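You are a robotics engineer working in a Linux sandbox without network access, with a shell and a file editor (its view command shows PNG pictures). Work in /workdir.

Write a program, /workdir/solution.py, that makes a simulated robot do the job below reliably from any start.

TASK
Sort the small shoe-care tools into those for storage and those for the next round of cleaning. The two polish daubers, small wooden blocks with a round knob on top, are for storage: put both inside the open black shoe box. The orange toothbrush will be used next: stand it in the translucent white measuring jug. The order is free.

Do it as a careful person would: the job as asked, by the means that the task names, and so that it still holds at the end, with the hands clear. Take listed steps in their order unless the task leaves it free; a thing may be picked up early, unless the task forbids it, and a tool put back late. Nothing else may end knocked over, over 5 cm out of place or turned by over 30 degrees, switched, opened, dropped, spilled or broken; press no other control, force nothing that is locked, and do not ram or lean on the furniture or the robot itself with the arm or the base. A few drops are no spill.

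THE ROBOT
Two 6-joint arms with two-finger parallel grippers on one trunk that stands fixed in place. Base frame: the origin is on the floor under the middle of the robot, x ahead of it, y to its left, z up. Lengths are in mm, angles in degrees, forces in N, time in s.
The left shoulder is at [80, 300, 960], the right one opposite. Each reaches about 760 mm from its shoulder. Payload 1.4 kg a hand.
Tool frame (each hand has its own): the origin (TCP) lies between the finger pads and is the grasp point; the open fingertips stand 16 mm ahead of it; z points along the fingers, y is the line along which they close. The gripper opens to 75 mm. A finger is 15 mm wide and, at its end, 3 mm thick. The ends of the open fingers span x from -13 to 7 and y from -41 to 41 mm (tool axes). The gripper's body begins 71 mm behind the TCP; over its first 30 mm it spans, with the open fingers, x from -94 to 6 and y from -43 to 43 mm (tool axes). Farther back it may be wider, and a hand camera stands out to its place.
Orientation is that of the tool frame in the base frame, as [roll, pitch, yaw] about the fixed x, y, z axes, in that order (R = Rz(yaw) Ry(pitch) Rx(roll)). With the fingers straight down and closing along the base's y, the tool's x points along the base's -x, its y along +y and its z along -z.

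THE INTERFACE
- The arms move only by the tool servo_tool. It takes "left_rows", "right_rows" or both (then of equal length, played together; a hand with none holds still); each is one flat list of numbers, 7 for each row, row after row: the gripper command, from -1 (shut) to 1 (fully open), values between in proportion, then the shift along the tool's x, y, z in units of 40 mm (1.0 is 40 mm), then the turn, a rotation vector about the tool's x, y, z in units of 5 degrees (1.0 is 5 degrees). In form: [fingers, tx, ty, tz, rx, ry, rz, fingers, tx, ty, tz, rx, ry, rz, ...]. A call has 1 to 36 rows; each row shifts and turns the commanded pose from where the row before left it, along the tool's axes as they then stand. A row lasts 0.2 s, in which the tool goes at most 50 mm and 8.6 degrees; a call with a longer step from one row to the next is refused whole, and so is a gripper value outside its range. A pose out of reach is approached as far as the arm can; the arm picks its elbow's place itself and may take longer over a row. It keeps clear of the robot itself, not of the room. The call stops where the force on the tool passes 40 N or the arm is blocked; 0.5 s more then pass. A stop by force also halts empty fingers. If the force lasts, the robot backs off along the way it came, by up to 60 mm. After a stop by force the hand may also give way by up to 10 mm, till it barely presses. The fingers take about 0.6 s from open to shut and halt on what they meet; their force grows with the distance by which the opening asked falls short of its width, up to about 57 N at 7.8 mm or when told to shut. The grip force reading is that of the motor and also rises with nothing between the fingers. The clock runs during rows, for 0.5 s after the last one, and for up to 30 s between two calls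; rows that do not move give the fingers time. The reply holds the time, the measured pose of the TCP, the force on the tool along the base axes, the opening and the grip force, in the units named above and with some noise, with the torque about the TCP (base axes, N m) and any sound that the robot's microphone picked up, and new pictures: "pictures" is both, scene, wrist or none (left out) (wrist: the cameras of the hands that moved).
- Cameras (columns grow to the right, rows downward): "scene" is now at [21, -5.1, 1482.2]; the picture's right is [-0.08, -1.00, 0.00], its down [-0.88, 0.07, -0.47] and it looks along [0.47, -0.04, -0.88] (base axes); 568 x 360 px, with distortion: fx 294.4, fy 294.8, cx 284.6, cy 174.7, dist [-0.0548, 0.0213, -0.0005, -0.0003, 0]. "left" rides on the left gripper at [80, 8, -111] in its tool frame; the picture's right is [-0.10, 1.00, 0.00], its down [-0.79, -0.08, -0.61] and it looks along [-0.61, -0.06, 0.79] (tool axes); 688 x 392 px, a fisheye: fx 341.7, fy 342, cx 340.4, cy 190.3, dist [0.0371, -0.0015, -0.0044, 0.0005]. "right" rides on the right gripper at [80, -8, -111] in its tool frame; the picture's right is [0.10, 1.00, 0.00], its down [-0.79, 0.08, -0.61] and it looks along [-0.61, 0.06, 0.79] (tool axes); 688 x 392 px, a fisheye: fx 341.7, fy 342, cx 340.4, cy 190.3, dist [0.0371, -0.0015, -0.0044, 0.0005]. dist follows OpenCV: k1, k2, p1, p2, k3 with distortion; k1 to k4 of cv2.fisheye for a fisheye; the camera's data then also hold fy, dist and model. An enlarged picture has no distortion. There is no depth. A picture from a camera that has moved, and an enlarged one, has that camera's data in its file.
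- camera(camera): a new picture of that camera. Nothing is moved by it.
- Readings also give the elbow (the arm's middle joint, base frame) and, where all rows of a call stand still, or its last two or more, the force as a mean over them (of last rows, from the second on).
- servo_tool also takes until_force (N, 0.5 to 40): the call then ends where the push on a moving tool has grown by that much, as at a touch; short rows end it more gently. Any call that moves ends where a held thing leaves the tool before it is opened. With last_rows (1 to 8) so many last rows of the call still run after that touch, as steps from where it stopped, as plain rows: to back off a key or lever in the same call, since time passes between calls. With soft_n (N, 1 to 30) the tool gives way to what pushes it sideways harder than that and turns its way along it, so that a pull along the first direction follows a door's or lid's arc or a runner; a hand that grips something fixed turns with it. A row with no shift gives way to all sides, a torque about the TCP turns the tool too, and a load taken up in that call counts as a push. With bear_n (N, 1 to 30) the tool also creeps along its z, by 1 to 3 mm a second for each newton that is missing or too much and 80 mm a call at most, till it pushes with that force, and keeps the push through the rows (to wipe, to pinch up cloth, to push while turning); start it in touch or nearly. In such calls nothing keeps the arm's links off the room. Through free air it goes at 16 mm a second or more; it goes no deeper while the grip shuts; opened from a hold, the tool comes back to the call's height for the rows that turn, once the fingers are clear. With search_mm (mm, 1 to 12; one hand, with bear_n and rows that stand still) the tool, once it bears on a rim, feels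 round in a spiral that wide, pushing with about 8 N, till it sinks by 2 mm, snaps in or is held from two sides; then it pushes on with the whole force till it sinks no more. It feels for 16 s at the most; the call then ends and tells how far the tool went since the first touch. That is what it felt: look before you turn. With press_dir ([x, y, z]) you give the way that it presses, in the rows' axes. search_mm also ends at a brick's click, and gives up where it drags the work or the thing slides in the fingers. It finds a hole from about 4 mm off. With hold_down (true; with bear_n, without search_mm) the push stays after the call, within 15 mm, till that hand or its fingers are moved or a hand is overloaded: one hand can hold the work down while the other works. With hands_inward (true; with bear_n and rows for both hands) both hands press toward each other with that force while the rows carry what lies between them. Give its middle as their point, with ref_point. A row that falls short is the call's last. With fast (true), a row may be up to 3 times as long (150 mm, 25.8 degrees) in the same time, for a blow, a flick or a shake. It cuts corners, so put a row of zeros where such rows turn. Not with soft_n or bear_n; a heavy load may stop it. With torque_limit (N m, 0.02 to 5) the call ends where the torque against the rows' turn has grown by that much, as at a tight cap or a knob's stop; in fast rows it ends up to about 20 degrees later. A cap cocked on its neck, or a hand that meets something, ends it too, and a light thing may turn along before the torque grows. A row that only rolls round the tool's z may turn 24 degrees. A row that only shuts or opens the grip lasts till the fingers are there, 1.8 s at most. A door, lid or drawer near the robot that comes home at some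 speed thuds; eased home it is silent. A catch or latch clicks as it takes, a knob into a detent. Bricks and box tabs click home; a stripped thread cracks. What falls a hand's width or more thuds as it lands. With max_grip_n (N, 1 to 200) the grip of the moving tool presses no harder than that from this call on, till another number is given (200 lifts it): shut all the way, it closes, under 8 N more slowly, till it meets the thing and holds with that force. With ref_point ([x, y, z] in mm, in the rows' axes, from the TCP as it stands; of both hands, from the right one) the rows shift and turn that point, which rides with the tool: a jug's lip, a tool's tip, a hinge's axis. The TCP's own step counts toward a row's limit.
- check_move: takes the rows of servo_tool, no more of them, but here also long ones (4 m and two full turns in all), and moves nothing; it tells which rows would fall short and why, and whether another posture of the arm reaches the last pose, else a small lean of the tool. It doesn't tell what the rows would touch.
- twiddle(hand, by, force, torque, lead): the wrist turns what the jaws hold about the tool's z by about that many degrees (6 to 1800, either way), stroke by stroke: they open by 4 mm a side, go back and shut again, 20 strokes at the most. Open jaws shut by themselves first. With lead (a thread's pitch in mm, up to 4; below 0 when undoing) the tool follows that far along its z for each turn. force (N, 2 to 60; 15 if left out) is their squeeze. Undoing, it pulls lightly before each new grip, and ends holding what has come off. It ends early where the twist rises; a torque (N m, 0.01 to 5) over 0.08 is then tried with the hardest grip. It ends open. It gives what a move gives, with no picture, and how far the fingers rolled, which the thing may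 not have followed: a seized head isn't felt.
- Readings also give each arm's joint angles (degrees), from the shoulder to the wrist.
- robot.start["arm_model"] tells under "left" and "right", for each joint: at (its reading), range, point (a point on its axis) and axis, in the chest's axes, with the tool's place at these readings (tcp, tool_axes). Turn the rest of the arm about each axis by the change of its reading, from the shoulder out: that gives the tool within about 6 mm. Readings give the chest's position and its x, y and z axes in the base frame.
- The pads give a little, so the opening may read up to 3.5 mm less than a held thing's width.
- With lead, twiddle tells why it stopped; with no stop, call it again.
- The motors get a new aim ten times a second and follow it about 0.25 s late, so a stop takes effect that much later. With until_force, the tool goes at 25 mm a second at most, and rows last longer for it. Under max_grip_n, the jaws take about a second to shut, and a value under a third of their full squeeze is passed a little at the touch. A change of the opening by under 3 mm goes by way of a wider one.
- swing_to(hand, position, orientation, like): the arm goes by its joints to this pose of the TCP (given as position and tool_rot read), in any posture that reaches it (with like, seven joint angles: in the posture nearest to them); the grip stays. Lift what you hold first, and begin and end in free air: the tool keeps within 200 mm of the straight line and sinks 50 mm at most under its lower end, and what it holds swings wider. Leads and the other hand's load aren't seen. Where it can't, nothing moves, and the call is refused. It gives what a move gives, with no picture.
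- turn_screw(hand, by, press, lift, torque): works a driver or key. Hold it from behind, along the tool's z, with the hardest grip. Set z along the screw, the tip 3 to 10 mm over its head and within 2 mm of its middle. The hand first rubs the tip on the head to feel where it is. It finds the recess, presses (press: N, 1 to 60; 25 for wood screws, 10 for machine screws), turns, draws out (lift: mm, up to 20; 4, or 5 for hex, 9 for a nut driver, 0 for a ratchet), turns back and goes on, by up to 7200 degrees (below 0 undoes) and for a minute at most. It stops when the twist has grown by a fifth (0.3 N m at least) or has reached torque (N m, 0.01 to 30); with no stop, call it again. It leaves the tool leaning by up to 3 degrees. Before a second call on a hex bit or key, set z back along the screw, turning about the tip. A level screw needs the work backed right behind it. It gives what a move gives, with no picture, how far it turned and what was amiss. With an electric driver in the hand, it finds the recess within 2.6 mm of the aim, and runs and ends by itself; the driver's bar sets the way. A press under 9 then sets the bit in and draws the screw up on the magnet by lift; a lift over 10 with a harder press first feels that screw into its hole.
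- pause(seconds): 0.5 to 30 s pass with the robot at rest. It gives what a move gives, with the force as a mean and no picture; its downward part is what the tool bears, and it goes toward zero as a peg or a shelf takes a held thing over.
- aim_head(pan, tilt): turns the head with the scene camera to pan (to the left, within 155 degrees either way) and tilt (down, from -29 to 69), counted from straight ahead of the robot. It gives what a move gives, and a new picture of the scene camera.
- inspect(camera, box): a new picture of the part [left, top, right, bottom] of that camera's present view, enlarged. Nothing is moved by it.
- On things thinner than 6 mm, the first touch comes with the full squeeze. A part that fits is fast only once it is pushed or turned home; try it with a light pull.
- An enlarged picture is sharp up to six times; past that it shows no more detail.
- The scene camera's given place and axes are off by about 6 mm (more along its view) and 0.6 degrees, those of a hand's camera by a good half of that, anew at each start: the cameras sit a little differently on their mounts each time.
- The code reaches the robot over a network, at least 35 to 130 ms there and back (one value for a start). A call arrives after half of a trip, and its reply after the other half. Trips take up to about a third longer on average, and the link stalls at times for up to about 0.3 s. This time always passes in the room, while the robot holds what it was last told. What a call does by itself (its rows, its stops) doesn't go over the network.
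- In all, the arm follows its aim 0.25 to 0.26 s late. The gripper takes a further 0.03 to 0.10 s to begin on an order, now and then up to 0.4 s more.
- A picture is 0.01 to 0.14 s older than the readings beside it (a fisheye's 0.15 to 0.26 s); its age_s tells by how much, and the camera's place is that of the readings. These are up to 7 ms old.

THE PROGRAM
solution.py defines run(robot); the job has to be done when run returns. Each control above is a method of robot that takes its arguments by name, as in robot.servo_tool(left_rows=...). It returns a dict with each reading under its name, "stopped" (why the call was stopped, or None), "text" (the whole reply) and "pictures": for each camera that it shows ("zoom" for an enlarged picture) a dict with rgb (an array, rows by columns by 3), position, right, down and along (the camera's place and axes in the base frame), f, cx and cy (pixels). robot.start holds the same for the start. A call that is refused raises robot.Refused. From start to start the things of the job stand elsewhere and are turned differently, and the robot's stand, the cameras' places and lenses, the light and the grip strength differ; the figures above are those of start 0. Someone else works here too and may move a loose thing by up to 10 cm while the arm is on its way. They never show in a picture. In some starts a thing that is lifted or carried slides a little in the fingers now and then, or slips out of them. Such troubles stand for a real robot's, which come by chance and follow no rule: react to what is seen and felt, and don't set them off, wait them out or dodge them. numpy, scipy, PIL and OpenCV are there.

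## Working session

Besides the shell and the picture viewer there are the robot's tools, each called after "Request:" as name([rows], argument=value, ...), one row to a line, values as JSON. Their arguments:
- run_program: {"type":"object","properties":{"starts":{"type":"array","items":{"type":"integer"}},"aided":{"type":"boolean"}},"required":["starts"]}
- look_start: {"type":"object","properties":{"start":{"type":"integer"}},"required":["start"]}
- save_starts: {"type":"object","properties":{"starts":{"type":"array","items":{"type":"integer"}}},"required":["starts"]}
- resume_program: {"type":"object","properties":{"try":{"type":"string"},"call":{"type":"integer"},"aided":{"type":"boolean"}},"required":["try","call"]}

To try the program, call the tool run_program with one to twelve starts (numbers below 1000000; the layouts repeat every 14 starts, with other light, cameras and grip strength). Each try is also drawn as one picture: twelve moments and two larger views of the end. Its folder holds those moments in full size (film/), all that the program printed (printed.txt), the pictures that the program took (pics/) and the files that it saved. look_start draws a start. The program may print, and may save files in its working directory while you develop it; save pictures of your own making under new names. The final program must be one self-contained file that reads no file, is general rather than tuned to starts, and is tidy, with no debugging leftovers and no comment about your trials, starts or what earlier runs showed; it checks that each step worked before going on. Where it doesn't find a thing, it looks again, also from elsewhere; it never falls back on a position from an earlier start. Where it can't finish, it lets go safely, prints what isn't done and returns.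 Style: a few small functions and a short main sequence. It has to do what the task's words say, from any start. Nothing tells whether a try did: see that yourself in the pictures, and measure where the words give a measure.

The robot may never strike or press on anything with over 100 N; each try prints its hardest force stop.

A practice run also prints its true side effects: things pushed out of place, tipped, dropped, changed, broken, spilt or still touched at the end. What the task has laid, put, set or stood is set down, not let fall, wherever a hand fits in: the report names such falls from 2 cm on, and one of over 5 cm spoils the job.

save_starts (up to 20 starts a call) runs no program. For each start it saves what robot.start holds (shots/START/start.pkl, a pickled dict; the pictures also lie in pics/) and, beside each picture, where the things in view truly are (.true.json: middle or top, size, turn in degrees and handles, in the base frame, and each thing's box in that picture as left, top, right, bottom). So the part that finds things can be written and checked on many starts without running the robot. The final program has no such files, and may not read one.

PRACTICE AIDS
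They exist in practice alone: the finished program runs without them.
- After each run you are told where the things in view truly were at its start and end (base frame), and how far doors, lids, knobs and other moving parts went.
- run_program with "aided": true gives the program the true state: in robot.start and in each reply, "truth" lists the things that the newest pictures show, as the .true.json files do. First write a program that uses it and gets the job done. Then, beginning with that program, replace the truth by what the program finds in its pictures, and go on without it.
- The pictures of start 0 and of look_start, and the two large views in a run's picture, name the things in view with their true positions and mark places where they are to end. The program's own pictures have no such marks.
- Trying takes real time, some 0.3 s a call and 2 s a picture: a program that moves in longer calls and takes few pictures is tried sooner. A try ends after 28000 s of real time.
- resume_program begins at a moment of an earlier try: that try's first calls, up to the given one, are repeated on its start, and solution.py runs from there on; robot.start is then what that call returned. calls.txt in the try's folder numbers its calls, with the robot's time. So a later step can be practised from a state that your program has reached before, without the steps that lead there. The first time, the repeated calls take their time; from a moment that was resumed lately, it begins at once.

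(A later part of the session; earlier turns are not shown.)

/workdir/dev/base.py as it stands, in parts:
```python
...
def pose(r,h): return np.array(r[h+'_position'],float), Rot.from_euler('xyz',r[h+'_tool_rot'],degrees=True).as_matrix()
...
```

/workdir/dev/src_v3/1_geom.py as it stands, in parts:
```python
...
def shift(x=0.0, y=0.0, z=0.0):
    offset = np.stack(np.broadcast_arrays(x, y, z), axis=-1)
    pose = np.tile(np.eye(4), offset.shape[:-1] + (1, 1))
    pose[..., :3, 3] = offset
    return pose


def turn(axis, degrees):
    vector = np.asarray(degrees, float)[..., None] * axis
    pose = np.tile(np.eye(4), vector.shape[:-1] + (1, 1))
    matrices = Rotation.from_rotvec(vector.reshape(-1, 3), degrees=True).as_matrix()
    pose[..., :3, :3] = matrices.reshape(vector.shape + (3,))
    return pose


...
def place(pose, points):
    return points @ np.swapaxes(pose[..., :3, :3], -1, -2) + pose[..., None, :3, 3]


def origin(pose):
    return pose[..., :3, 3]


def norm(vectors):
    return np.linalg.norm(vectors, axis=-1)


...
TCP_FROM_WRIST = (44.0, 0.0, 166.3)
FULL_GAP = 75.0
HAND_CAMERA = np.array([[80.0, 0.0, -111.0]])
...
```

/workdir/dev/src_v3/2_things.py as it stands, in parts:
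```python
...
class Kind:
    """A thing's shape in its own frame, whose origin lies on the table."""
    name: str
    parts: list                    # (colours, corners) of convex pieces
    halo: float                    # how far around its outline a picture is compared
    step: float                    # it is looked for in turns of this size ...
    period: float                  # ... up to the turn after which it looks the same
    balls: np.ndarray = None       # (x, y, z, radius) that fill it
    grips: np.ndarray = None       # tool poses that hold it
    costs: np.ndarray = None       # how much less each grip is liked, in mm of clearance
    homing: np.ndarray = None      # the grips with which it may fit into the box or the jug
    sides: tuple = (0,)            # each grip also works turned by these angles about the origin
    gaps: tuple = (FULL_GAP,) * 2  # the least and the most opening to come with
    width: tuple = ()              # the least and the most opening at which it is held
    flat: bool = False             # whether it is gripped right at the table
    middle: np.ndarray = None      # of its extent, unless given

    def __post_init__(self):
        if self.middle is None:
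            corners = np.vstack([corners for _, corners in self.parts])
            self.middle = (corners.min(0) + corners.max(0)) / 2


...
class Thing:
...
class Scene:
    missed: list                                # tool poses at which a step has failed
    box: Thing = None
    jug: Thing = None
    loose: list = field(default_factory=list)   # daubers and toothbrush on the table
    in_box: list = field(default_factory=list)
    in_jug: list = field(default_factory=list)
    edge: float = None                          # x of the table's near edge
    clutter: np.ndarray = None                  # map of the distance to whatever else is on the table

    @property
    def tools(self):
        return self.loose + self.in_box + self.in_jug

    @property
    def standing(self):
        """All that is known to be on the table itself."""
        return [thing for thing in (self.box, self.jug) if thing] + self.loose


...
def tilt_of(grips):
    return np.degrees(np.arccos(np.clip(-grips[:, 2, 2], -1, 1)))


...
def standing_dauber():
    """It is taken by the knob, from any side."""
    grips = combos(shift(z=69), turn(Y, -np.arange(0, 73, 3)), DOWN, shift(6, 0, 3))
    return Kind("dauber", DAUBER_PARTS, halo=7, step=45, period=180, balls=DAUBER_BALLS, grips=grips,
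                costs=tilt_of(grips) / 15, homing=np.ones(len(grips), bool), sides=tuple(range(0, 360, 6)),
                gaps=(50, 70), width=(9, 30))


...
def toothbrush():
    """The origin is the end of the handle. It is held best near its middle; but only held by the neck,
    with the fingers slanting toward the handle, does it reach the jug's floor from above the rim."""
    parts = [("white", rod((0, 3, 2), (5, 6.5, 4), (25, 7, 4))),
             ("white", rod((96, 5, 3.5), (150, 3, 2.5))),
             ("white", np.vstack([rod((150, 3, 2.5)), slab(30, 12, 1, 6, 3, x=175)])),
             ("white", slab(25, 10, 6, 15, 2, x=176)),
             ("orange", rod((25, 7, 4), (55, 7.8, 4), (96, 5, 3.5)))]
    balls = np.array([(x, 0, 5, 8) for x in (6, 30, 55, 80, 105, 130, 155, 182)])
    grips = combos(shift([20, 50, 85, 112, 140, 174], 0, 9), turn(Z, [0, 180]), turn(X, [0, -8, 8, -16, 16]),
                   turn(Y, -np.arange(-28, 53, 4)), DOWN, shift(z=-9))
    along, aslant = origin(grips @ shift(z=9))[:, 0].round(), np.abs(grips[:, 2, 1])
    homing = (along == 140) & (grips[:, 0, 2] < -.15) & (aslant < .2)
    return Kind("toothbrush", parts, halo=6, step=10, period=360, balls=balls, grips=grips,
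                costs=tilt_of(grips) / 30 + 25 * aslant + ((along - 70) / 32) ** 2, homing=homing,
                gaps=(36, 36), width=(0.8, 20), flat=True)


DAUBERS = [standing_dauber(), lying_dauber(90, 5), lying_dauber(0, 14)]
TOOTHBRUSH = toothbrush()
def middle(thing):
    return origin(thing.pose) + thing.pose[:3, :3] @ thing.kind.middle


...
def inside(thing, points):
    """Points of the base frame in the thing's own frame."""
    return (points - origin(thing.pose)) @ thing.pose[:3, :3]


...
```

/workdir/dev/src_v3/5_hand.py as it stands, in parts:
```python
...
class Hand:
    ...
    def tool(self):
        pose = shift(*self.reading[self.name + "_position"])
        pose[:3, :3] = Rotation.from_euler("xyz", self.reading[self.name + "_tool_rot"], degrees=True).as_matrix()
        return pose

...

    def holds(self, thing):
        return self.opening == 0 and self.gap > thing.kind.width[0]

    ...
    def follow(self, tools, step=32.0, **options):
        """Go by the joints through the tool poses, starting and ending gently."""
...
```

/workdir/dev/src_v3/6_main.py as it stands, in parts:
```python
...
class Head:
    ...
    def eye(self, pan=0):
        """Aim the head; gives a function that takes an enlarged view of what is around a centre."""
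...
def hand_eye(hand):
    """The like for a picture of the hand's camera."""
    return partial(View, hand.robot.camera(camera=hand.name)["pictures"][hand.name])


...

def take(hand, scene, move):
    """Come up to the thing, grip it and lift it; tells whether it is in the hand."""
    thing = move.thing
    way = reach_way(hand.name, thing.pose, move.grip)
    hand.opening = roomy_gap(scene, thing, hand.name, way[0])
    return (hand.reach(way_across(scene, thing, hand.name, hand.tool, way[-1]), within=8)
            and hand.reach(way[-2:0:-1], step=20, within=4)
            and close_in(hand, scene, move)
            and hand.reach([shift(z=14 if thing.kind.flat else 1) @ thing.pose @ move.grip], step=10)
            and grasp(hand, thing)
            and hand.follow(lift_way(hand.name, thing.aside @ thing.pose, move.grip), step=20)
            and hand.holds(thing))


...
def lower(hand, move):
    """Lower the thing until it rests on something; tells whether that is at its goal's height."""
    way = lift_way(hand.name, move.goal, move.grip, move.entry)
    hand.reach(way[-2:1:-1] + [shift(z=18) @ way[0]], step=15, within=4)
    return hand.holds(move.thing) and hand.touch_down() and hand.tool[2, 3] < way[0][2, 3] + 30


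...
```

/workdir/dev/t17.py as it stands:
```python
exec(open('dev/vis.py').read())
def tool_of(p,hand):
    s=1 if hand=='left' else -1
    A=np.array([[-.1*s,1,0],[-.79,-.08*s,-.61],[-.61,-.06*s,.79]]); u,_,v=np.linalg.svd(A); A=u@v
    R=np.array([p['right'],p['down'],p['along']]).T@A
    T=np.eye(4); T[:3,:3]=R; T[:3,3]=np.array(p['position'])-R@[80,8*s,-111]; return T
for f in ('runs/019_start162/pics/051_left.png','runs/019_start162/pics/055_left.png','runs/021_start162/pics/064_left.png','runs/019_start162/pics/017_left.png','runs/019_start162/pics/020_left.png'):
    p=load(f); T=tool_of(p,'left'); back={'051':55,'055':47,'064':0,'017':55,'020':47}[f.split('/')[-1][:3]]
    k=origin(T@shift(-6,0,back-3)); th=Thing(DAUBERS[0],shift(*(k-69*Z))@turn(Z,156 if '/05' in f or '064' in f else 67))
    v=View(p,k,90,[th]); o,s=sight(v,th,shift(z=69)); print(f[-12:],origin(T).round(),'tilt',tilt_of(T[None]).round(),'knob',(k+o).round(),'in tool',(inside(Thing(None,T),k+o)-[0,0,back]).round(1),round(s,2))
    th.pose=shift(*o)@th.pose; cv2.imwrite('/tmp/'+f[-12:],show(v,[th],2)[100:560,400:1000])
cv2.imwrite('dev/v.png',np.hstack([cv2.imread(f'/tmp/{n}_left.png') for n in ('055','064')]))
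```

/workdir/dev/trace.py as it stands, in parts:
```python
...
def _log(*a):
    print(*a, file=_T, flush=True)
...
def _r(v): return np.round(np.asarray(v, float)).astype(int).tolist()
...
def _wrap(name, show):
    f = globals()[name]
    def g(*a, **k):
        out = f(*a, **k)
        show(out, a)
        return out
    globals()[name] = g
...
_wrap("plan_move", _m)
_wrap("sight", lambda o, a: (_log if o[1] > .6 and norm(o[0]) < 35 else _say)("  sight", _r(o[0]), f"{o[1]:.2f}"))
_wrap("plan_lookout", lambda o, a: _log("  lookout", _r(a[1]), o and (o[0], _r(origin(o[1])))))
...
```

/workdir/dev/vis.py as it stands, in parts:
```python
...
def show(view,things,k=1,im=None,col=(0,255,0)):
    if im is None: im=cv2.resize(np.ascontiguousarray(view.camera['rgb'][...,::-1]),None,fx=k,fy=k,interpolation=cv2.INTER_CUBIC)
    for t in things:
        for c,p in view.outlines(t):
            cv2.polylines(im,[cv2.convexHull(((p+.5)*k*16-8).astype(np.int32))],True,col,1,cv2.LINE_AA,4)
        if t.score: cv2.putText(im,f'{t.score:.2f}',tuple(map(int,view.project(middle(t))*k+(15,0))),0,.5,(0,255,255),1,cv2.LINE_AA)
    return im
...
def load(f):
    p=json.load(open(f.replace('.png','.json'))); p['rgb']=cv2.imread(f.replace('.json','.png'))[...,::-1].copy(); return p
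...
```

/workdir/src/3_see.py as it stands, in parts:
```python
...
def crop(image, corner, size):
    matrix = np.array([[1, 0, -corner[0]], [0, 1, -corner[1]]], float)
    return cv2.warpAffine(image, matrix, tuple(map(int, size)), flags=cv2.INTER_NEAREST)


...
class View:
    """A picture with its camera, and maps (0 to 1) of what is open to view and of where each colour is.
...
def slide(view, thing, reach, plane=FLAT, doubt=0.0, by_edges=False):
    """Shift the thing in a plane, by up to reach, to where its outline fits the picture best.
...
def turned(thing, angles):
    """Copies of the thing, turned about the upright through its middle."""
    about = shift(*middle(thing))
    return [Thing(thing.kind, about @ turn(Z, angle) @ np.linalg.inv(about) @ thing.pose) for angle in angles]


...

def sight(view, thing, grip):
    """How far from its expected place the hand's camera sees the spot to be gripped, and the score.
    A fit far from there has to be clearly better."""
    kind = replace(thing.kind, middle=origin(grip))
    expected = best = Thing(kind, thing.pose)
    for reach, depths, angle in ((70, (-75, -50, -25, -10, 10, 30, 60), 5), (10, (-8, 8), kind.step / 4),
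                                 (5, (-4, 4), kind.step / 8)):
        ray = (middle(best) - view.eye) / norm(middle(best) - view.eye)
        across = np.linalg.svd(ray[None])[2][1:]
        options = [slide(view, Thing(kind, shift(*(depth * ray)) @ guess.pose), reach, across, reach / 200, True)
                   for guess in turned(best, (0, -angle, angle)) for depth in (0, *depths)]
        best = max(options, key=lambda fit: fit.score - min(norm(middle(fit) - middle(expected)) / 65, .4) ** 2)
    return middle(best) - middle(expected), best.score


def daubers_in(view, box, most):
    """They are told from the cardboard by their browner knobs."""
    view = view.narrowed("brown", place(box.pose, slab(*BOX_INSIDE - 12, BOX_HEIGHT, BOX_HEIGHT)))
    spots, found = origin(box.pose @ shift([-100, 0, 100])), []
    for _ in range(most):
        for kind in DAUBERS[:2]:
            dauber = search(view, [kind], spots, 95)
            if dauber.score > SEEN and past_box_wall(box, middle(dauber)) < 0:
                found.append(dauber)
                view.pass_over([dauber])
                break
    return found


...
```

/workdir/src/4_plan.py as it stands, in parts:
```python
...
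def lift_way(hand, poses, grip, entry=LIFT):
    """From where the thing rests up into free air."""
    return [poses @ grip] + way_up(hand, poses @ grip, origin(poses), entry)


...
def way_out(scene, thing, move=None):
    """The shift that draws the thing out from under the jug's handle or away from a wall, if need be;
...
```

View /workdir/dev/v.png

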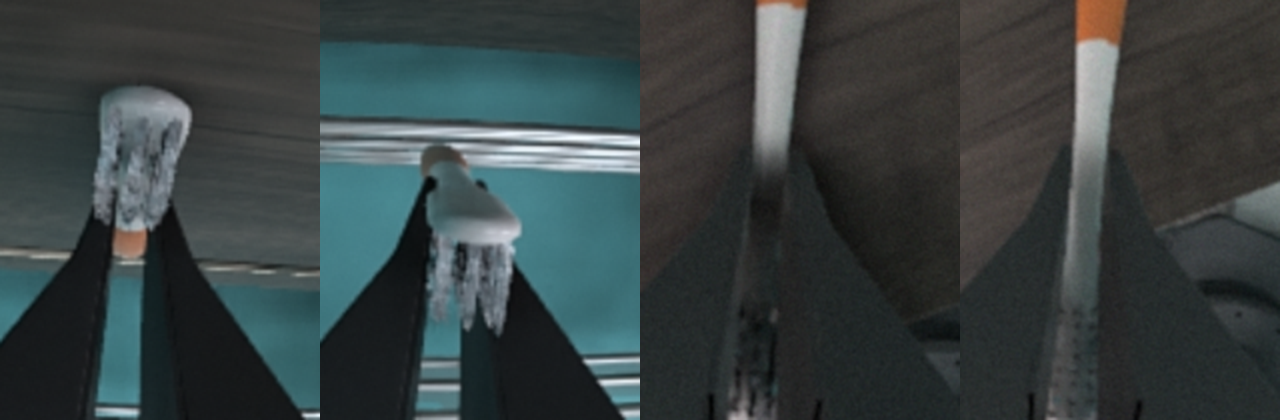

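```bash
cd /workdir && ls runs/019_start169/pics | grep png | tr '\n' ' ' | cut -c 330-; python3 - <<'E'
from PIL import Image
W=Image.new('RGB',(1290,840))
for i,n in enumerate(['164_left','175_left','187_left','200_left','212_left','242_right','255_right','267_right','269_right']):
    W.paste(Image.open(f'runs/019_start169/pics/{n}.png').crop((130,0,560,280)),(430*(i%3),280*(i//3)))
W.save('dev/v.png')
E
```

```text
e.png 100_zoom.png 101_zoom.png 108_left.png 131_scene.png 132_zoom.png 133_zoom.png 138_right.png 140_right.png 157_scene.png 158_zoom.png 159_zoom.png 164_left.png 169_scene.png 170_zoom.png 171_zoom.png 175_left.png 181_scene.png 182_zoom.png 183_zoom.png 187_left.png 193_scene.png 194_zoom.png 195_zoom.png 200_left.png 206_scene.png 207_zoom.png 208_zoom.png 212_left.png 214_left.png 236_scene.png 237_zoom.png 238_zoom.png 242_right.png 248_scene.png 249_zoom.png 250_zoom.png 255_right.png 261_scene.png 262_zoom.png 263_zoom.png 267_right.png 269_right.png 283_scene.png 284_zoom.png 292_scene.png 293_zoom.png 294_zoom.png 
```

View /workdir/dev/v.png

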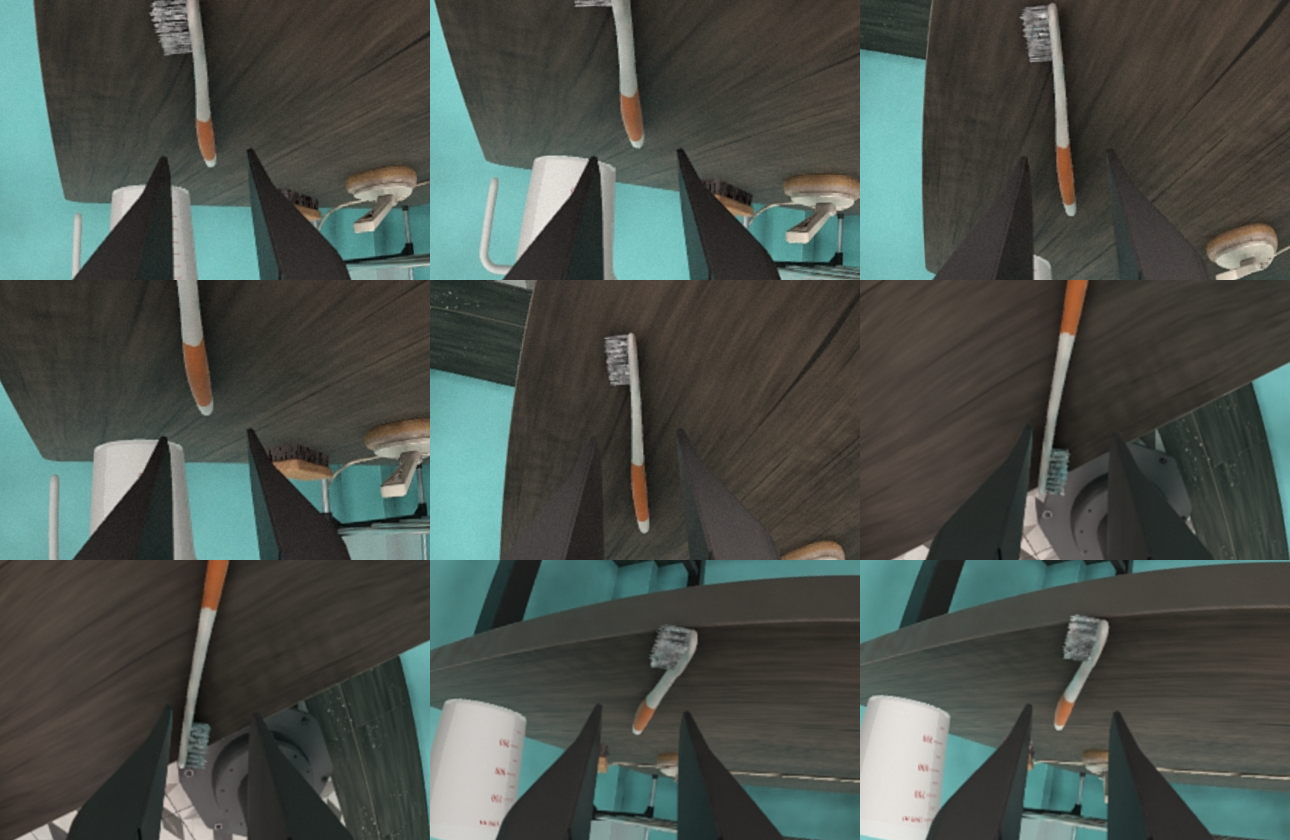

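```bash
cd /workdir && cat > dev/t18.py <<'E'
exec(open('dev/t17.py').read().split("for f in")[0])
def rolled(roll):
    R=shift(z=4+3*(roll!=0))@turn(X,roll)@shift(z=-4)
    return replace(TOOTHBRUSH,parts=[(c,place(R,p)) for c,p in TOOTHBRUSH.parts])
K={r:rolled(r) for r in (0,90,-90,180)}
fs=[f'runs/019_start169/pics/{n}.png' for n in ['077_right','108_left','138_right','164_left','175_left','187_left','200_left','212_left','242_right','255_right','267_right','269_right']]
ims=[]
for f in fs:
    p=load(f); T=tool_of(p,f.split('_')[-1][:-4]); k=origin(T@shift(0,0,64)); 
    best=None
    v=View(p,k,90,[])
    d=T[:3,1]; a0=np.degrees(np.arctan2(d[1],d[0]))+90
    res={}
    for r,kind in K.items():
        opts=[]
        for along in (50,95,140):
            for a in (a0,a0+180):
                th=Thing(kind,shift(*(k-9*Z))@turn(Z,a)@shift(-along)); opts.append((slide(v,th,40).score,along,a))
        _,along,a=max(opts); th=slide(v,Thing(kind,shift(*(k-9*Z))@turn(Z,a)@shift(-along)),40)
        t0=time.time(); g=shift(inside(th,k)[0],0,9); o,s=sight(v,th,g); th.pose=shift(*o)@th.pose; th.score=s
        res[r]=(s,inside(Thing(None,T),origin(th.pose@shift(140,0,0))).round(),th)
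    print(f[-13:-4],f'{time.time()-t0:.1f}s',*[f'| {r}: {s:.2f} {p}' for r,(s,p,_) in res.items()])
    ims.append(show(v,[max(res.values(),key=lambda x:x[0])[2]],1)[0:280,180:500])
cv2.imwrite('dev/v.png',np.vstack([np.hstack(ims[i:i+4]) for i in (0,4,8)]))
E
python3 dev/t18.py
```

```text
077_right 0.5s | 0: 0.90 [ 1. 11. 78.] | 90: 0.72 [ 2.  7. 76.] | -90: 0.73 [ 5. 10. 70.] | 180: 0.92 [-2. 10. 78.]
/108_left 0.8s | 0: 0.99 [92. -3. 34.] | 90: 0.62 [96. -1. 33.] | -90: 0.62 [96. -1. 33.] | 180: 0.99 [95. -2. 33.]
138_right 0.8s | 0: 0.68 [81.  8. 35.] | 90: 0.57 [84.  7. 34.] | -90: 0.57 [84.  7. 34.] | 180: 0.69 [83.  8. 34.]
/164_left 0.7s | 0: 0.62 [28. -5. 53.] | 90: 0.70 [-89.  -4. 156.] | -90: 0.91 [35. -4. 46.] | 180: 0.62 [29. -5. 55.]
/175_left 0.7s | 0: 0.75 [30. -9. 80.] | 90: 0.70 [-52.  -4. 126.] | -90: 0.71 [-52.  -3. 124.] | 180: 0.77 [29. -9. 89.]
/187_left 0.7s | 0: 0.74 [15. -7. 69.] | 90: 0.78 [16. -6. 75.] | -90: 1.06 [16. -6. 73.] | 180: 0.74 [14. -7. 72.]
/200_left 0.9s | 0: 0.75 [73. -5.  7.] | 90: 0.92 [81. -5. -0.] | -90: 0.92 [81. -5. -0.] | 180: 0.74 [76. -5.  8.]
/212_left 0.7s | 0: 0.76 [-15.  -6.  75.] | 90: 0.80 [-13.  -4.  79.] | -90: 1.08 [-15.  -5.  81.] | 180: 0.77 [-17.  -7.  81.]
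242_right 0.8s | 0: 0.92 [-31.  -7. 131.] | 90: 0.83 [-15.  -8.  68.] | -90: 0.89 [-14.  -8.  68.] | 180: 0.92 [-32.  -7. 135.]
255_right 0.8s | 0: 0.79 [-12.  -9.  76.] | 90: 0.81 [-11.  -9.  70.] | -90: 0.89 [-11.  -8.  70.] | 180: 0.77 [-11.  -9.  74.]
267_right 0.5s | 0: 0.61 [-16.  12.  89.] | 90: 0.71 [ 4.  9. 69.] | -90: 0.96 [ 4. 15. 69.] | 180: 0.71 [-7. 15. 83.]
269_right 0.5s | 0: 0.61 [-7.  5. 82.] | 90: 0.68 [10. -1. 61.] | -90: 0.98 [10.  4. 61.] | 180: 0.66 [-2.  5. 80.]
```

View /workdir/dev/v.png

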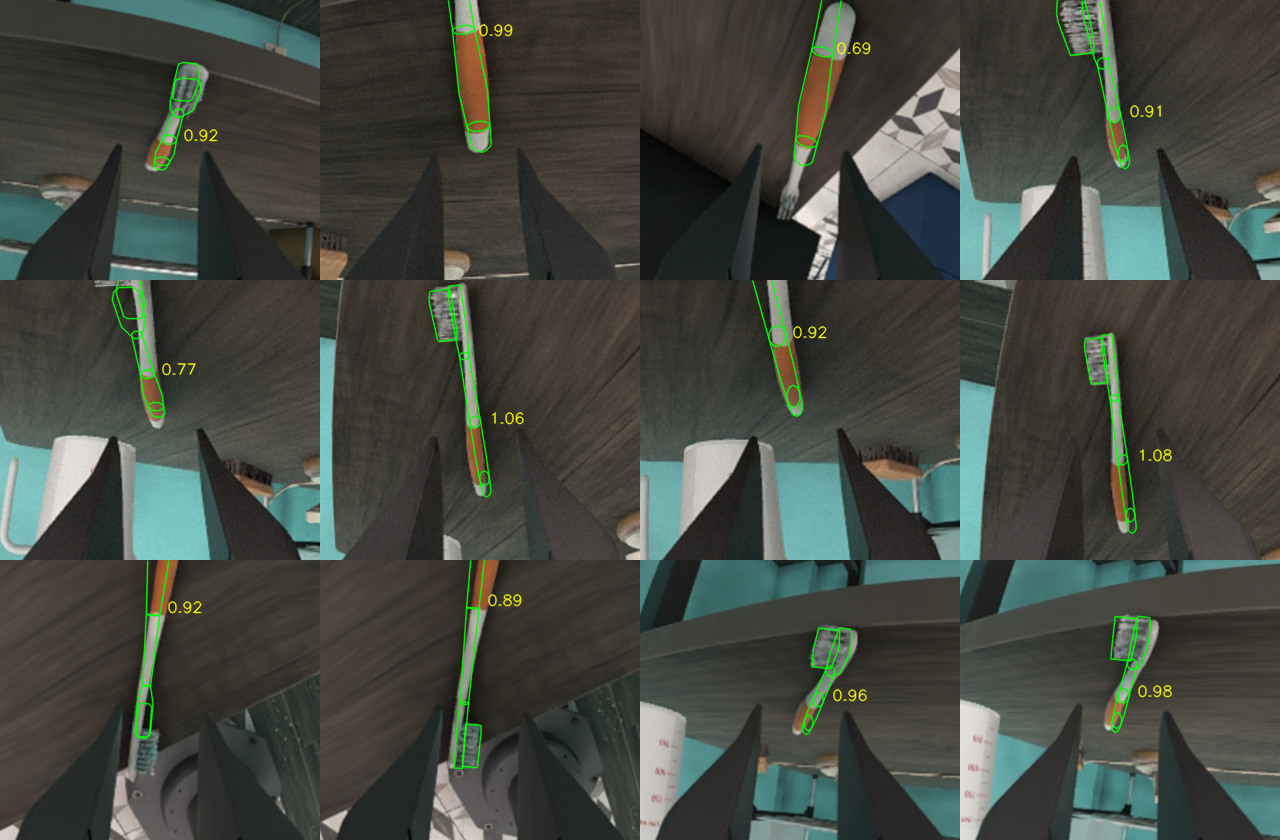

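```bash
cd /workdir && python3 - <<'E'
def sub(p,a,b):
    s=open(p).read(); assert s.count(a)==1,(p,a,s.count(a)); open(p,'w').write(s.replace(a,b))
p='src/2_things.py'
sub(p,'''    gaps: tuple = (FULL_GAP,) * 2 ''','''    rolls: tuple = (np.eye(4),)    # the ways in which it may lie for the same grips
    gaps: tuple = (FULL_GAP,) * 2 ''')
sub(p,"# the least and the most opening at which it is held","# the least and the most opening at which it is held well")
sub(p,"gaps=(50, 70), width=(9, 30))","gaps=(50, 70), width=(21.4, 30))")
sub(p,'''    return Kind("toothbrush"''','''    rolls = tuple(shift(z=[4, 7, 7]) @ turn(X, [0, 90, -90]) @ shift(z=-4))
    return Kind("toothbrush"''')
sub(p,"                gaps=(36, 36), width=(0.8, 20), flat=True)","                rolls=rolls, gaps=(36, 36), width=(EMPTY_GAP, 20), flat=True)")
sub('src/1_geom.py',"FULL_GAP = 75.0","EMPTY_GAP, FULL_GAP = 0.8, 75.0")
p='src/3_see.py'; s=open(p).read()
old=s[s.index('def sight('):s.index('def daubers_in')]
sub(p,old,'''def sight(view, thing, grip):
    """How far from its expected place the hand's camera sees the spot to be gripped, and the score.
    A fit far from there has to be clearly better."""
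    expected, fits = origin(thing.pose @ grip), []

    def worth(fit):
        return fit.score - min(norm(middle(fit) - expected) / 65, .4) ** 2

    for roll in thing.kind.rolls:
        parts = [(colours, place(roll, corners)) for colours, corners in thing.kind.parts]
        kind = replace(thing.kind, parts=parts, middle=origin(grip))
        best = Thing(kind, thing.pose)
        for reach, depths, angle in ((70, (-75, -50, -25, -10, 10, 30, 60), 5), (10, (-8, 8), kind.step / 4),
                                     (5, (-4, 4), kind.step / 8)):
            ray = (middle(best) - view.eye) / norm(middle(best) - view.eye)
            across = np.linalg.svd(ray[None])[2][1:]
            options = [slide(view, Thing(kind, shift(*(depth * ray)) @ guess.pose), reach, across, reach / 200, True)
                       for guess in turned(best, (0, -angle, angle)) for depth in (0, *depths)]
            best = max(options, key=worth)
        fits.append(best)
    best = max(fits, key=worth)
    return middle(best) - expected, best.score


''')
sub('src/5_hand.py','''    def holds(self, thing):
        return self.opening == 0 and self.gap > thing.kind.width[0]''','''    @property
    def holding(self):
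        return self.opening == 0 and self.gap > EMPTY_GAP''')
p='src/6_main.py'; s=open(p).read()
s=s.replace("hand.holds(thing)","hand.holding").replace("hand.holds(move.thing)","hand.holding"); open(p,'w').write(s)
sub(p,'''def take(hand, scene, move):''','''def lift(hand, scene, move):
    """Draw the thing clear and raise it; tells whether it is still in the hand."""
    thing = move.thing
    thing.aside = way_out(scene, thing, move)
    return hand.follow(lift_way(hand.name, thing.aside @ thing.pose, move.grip), step=20) and hand.holding


def take(hand, scene, move):''')
sub(p,'''            and hand.follow(lift_way(hand.name, thing.aside @ thing.pose, move.grip), step=20)
            and hand.holding)''','''            and lift(hand, scene, move))''')
# trace: where the knob sits in the fingers
open('dev/trace.py','a').write('''
def _g(o, a):
    hand, thing = a
    if thing.kind is DAUBERS[0]:
        k = origin(hand.tool @ shift(-6, 0, -3)); th = Thing(thing.kind, shift(*(k - origin(thing.pose @ shift(z=69)))) @ thing.pose)
        off, s = _sight0(hand_eye(hand)(k, 90, [th]), th, shift(z=69))
        _log("  knob", _r(inside(Thing(None, hand.tool), k + off)), f"{s:.2f}", "gap", hand.gap, "tilt", _r(tilt_of(hand.tool[None]))[0], hand.name)
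_wrap("grasp", _g)
_wrap("lift", lambda o, a: _log("  lift", o, "aside", _r(origin(a[2].thing.aside))))
''')
sub('dev/trace.py','_wrap("sight",','_sight0 = sight\n_wrap("sight",')
E
dev/mk.sh dev/trace.py && grep -n "holds" src/*
```

```text
1223 solution.py
src/3_see.py:48:        """What an image of the picture's size holds at the points; 0 beyond its border."""
```

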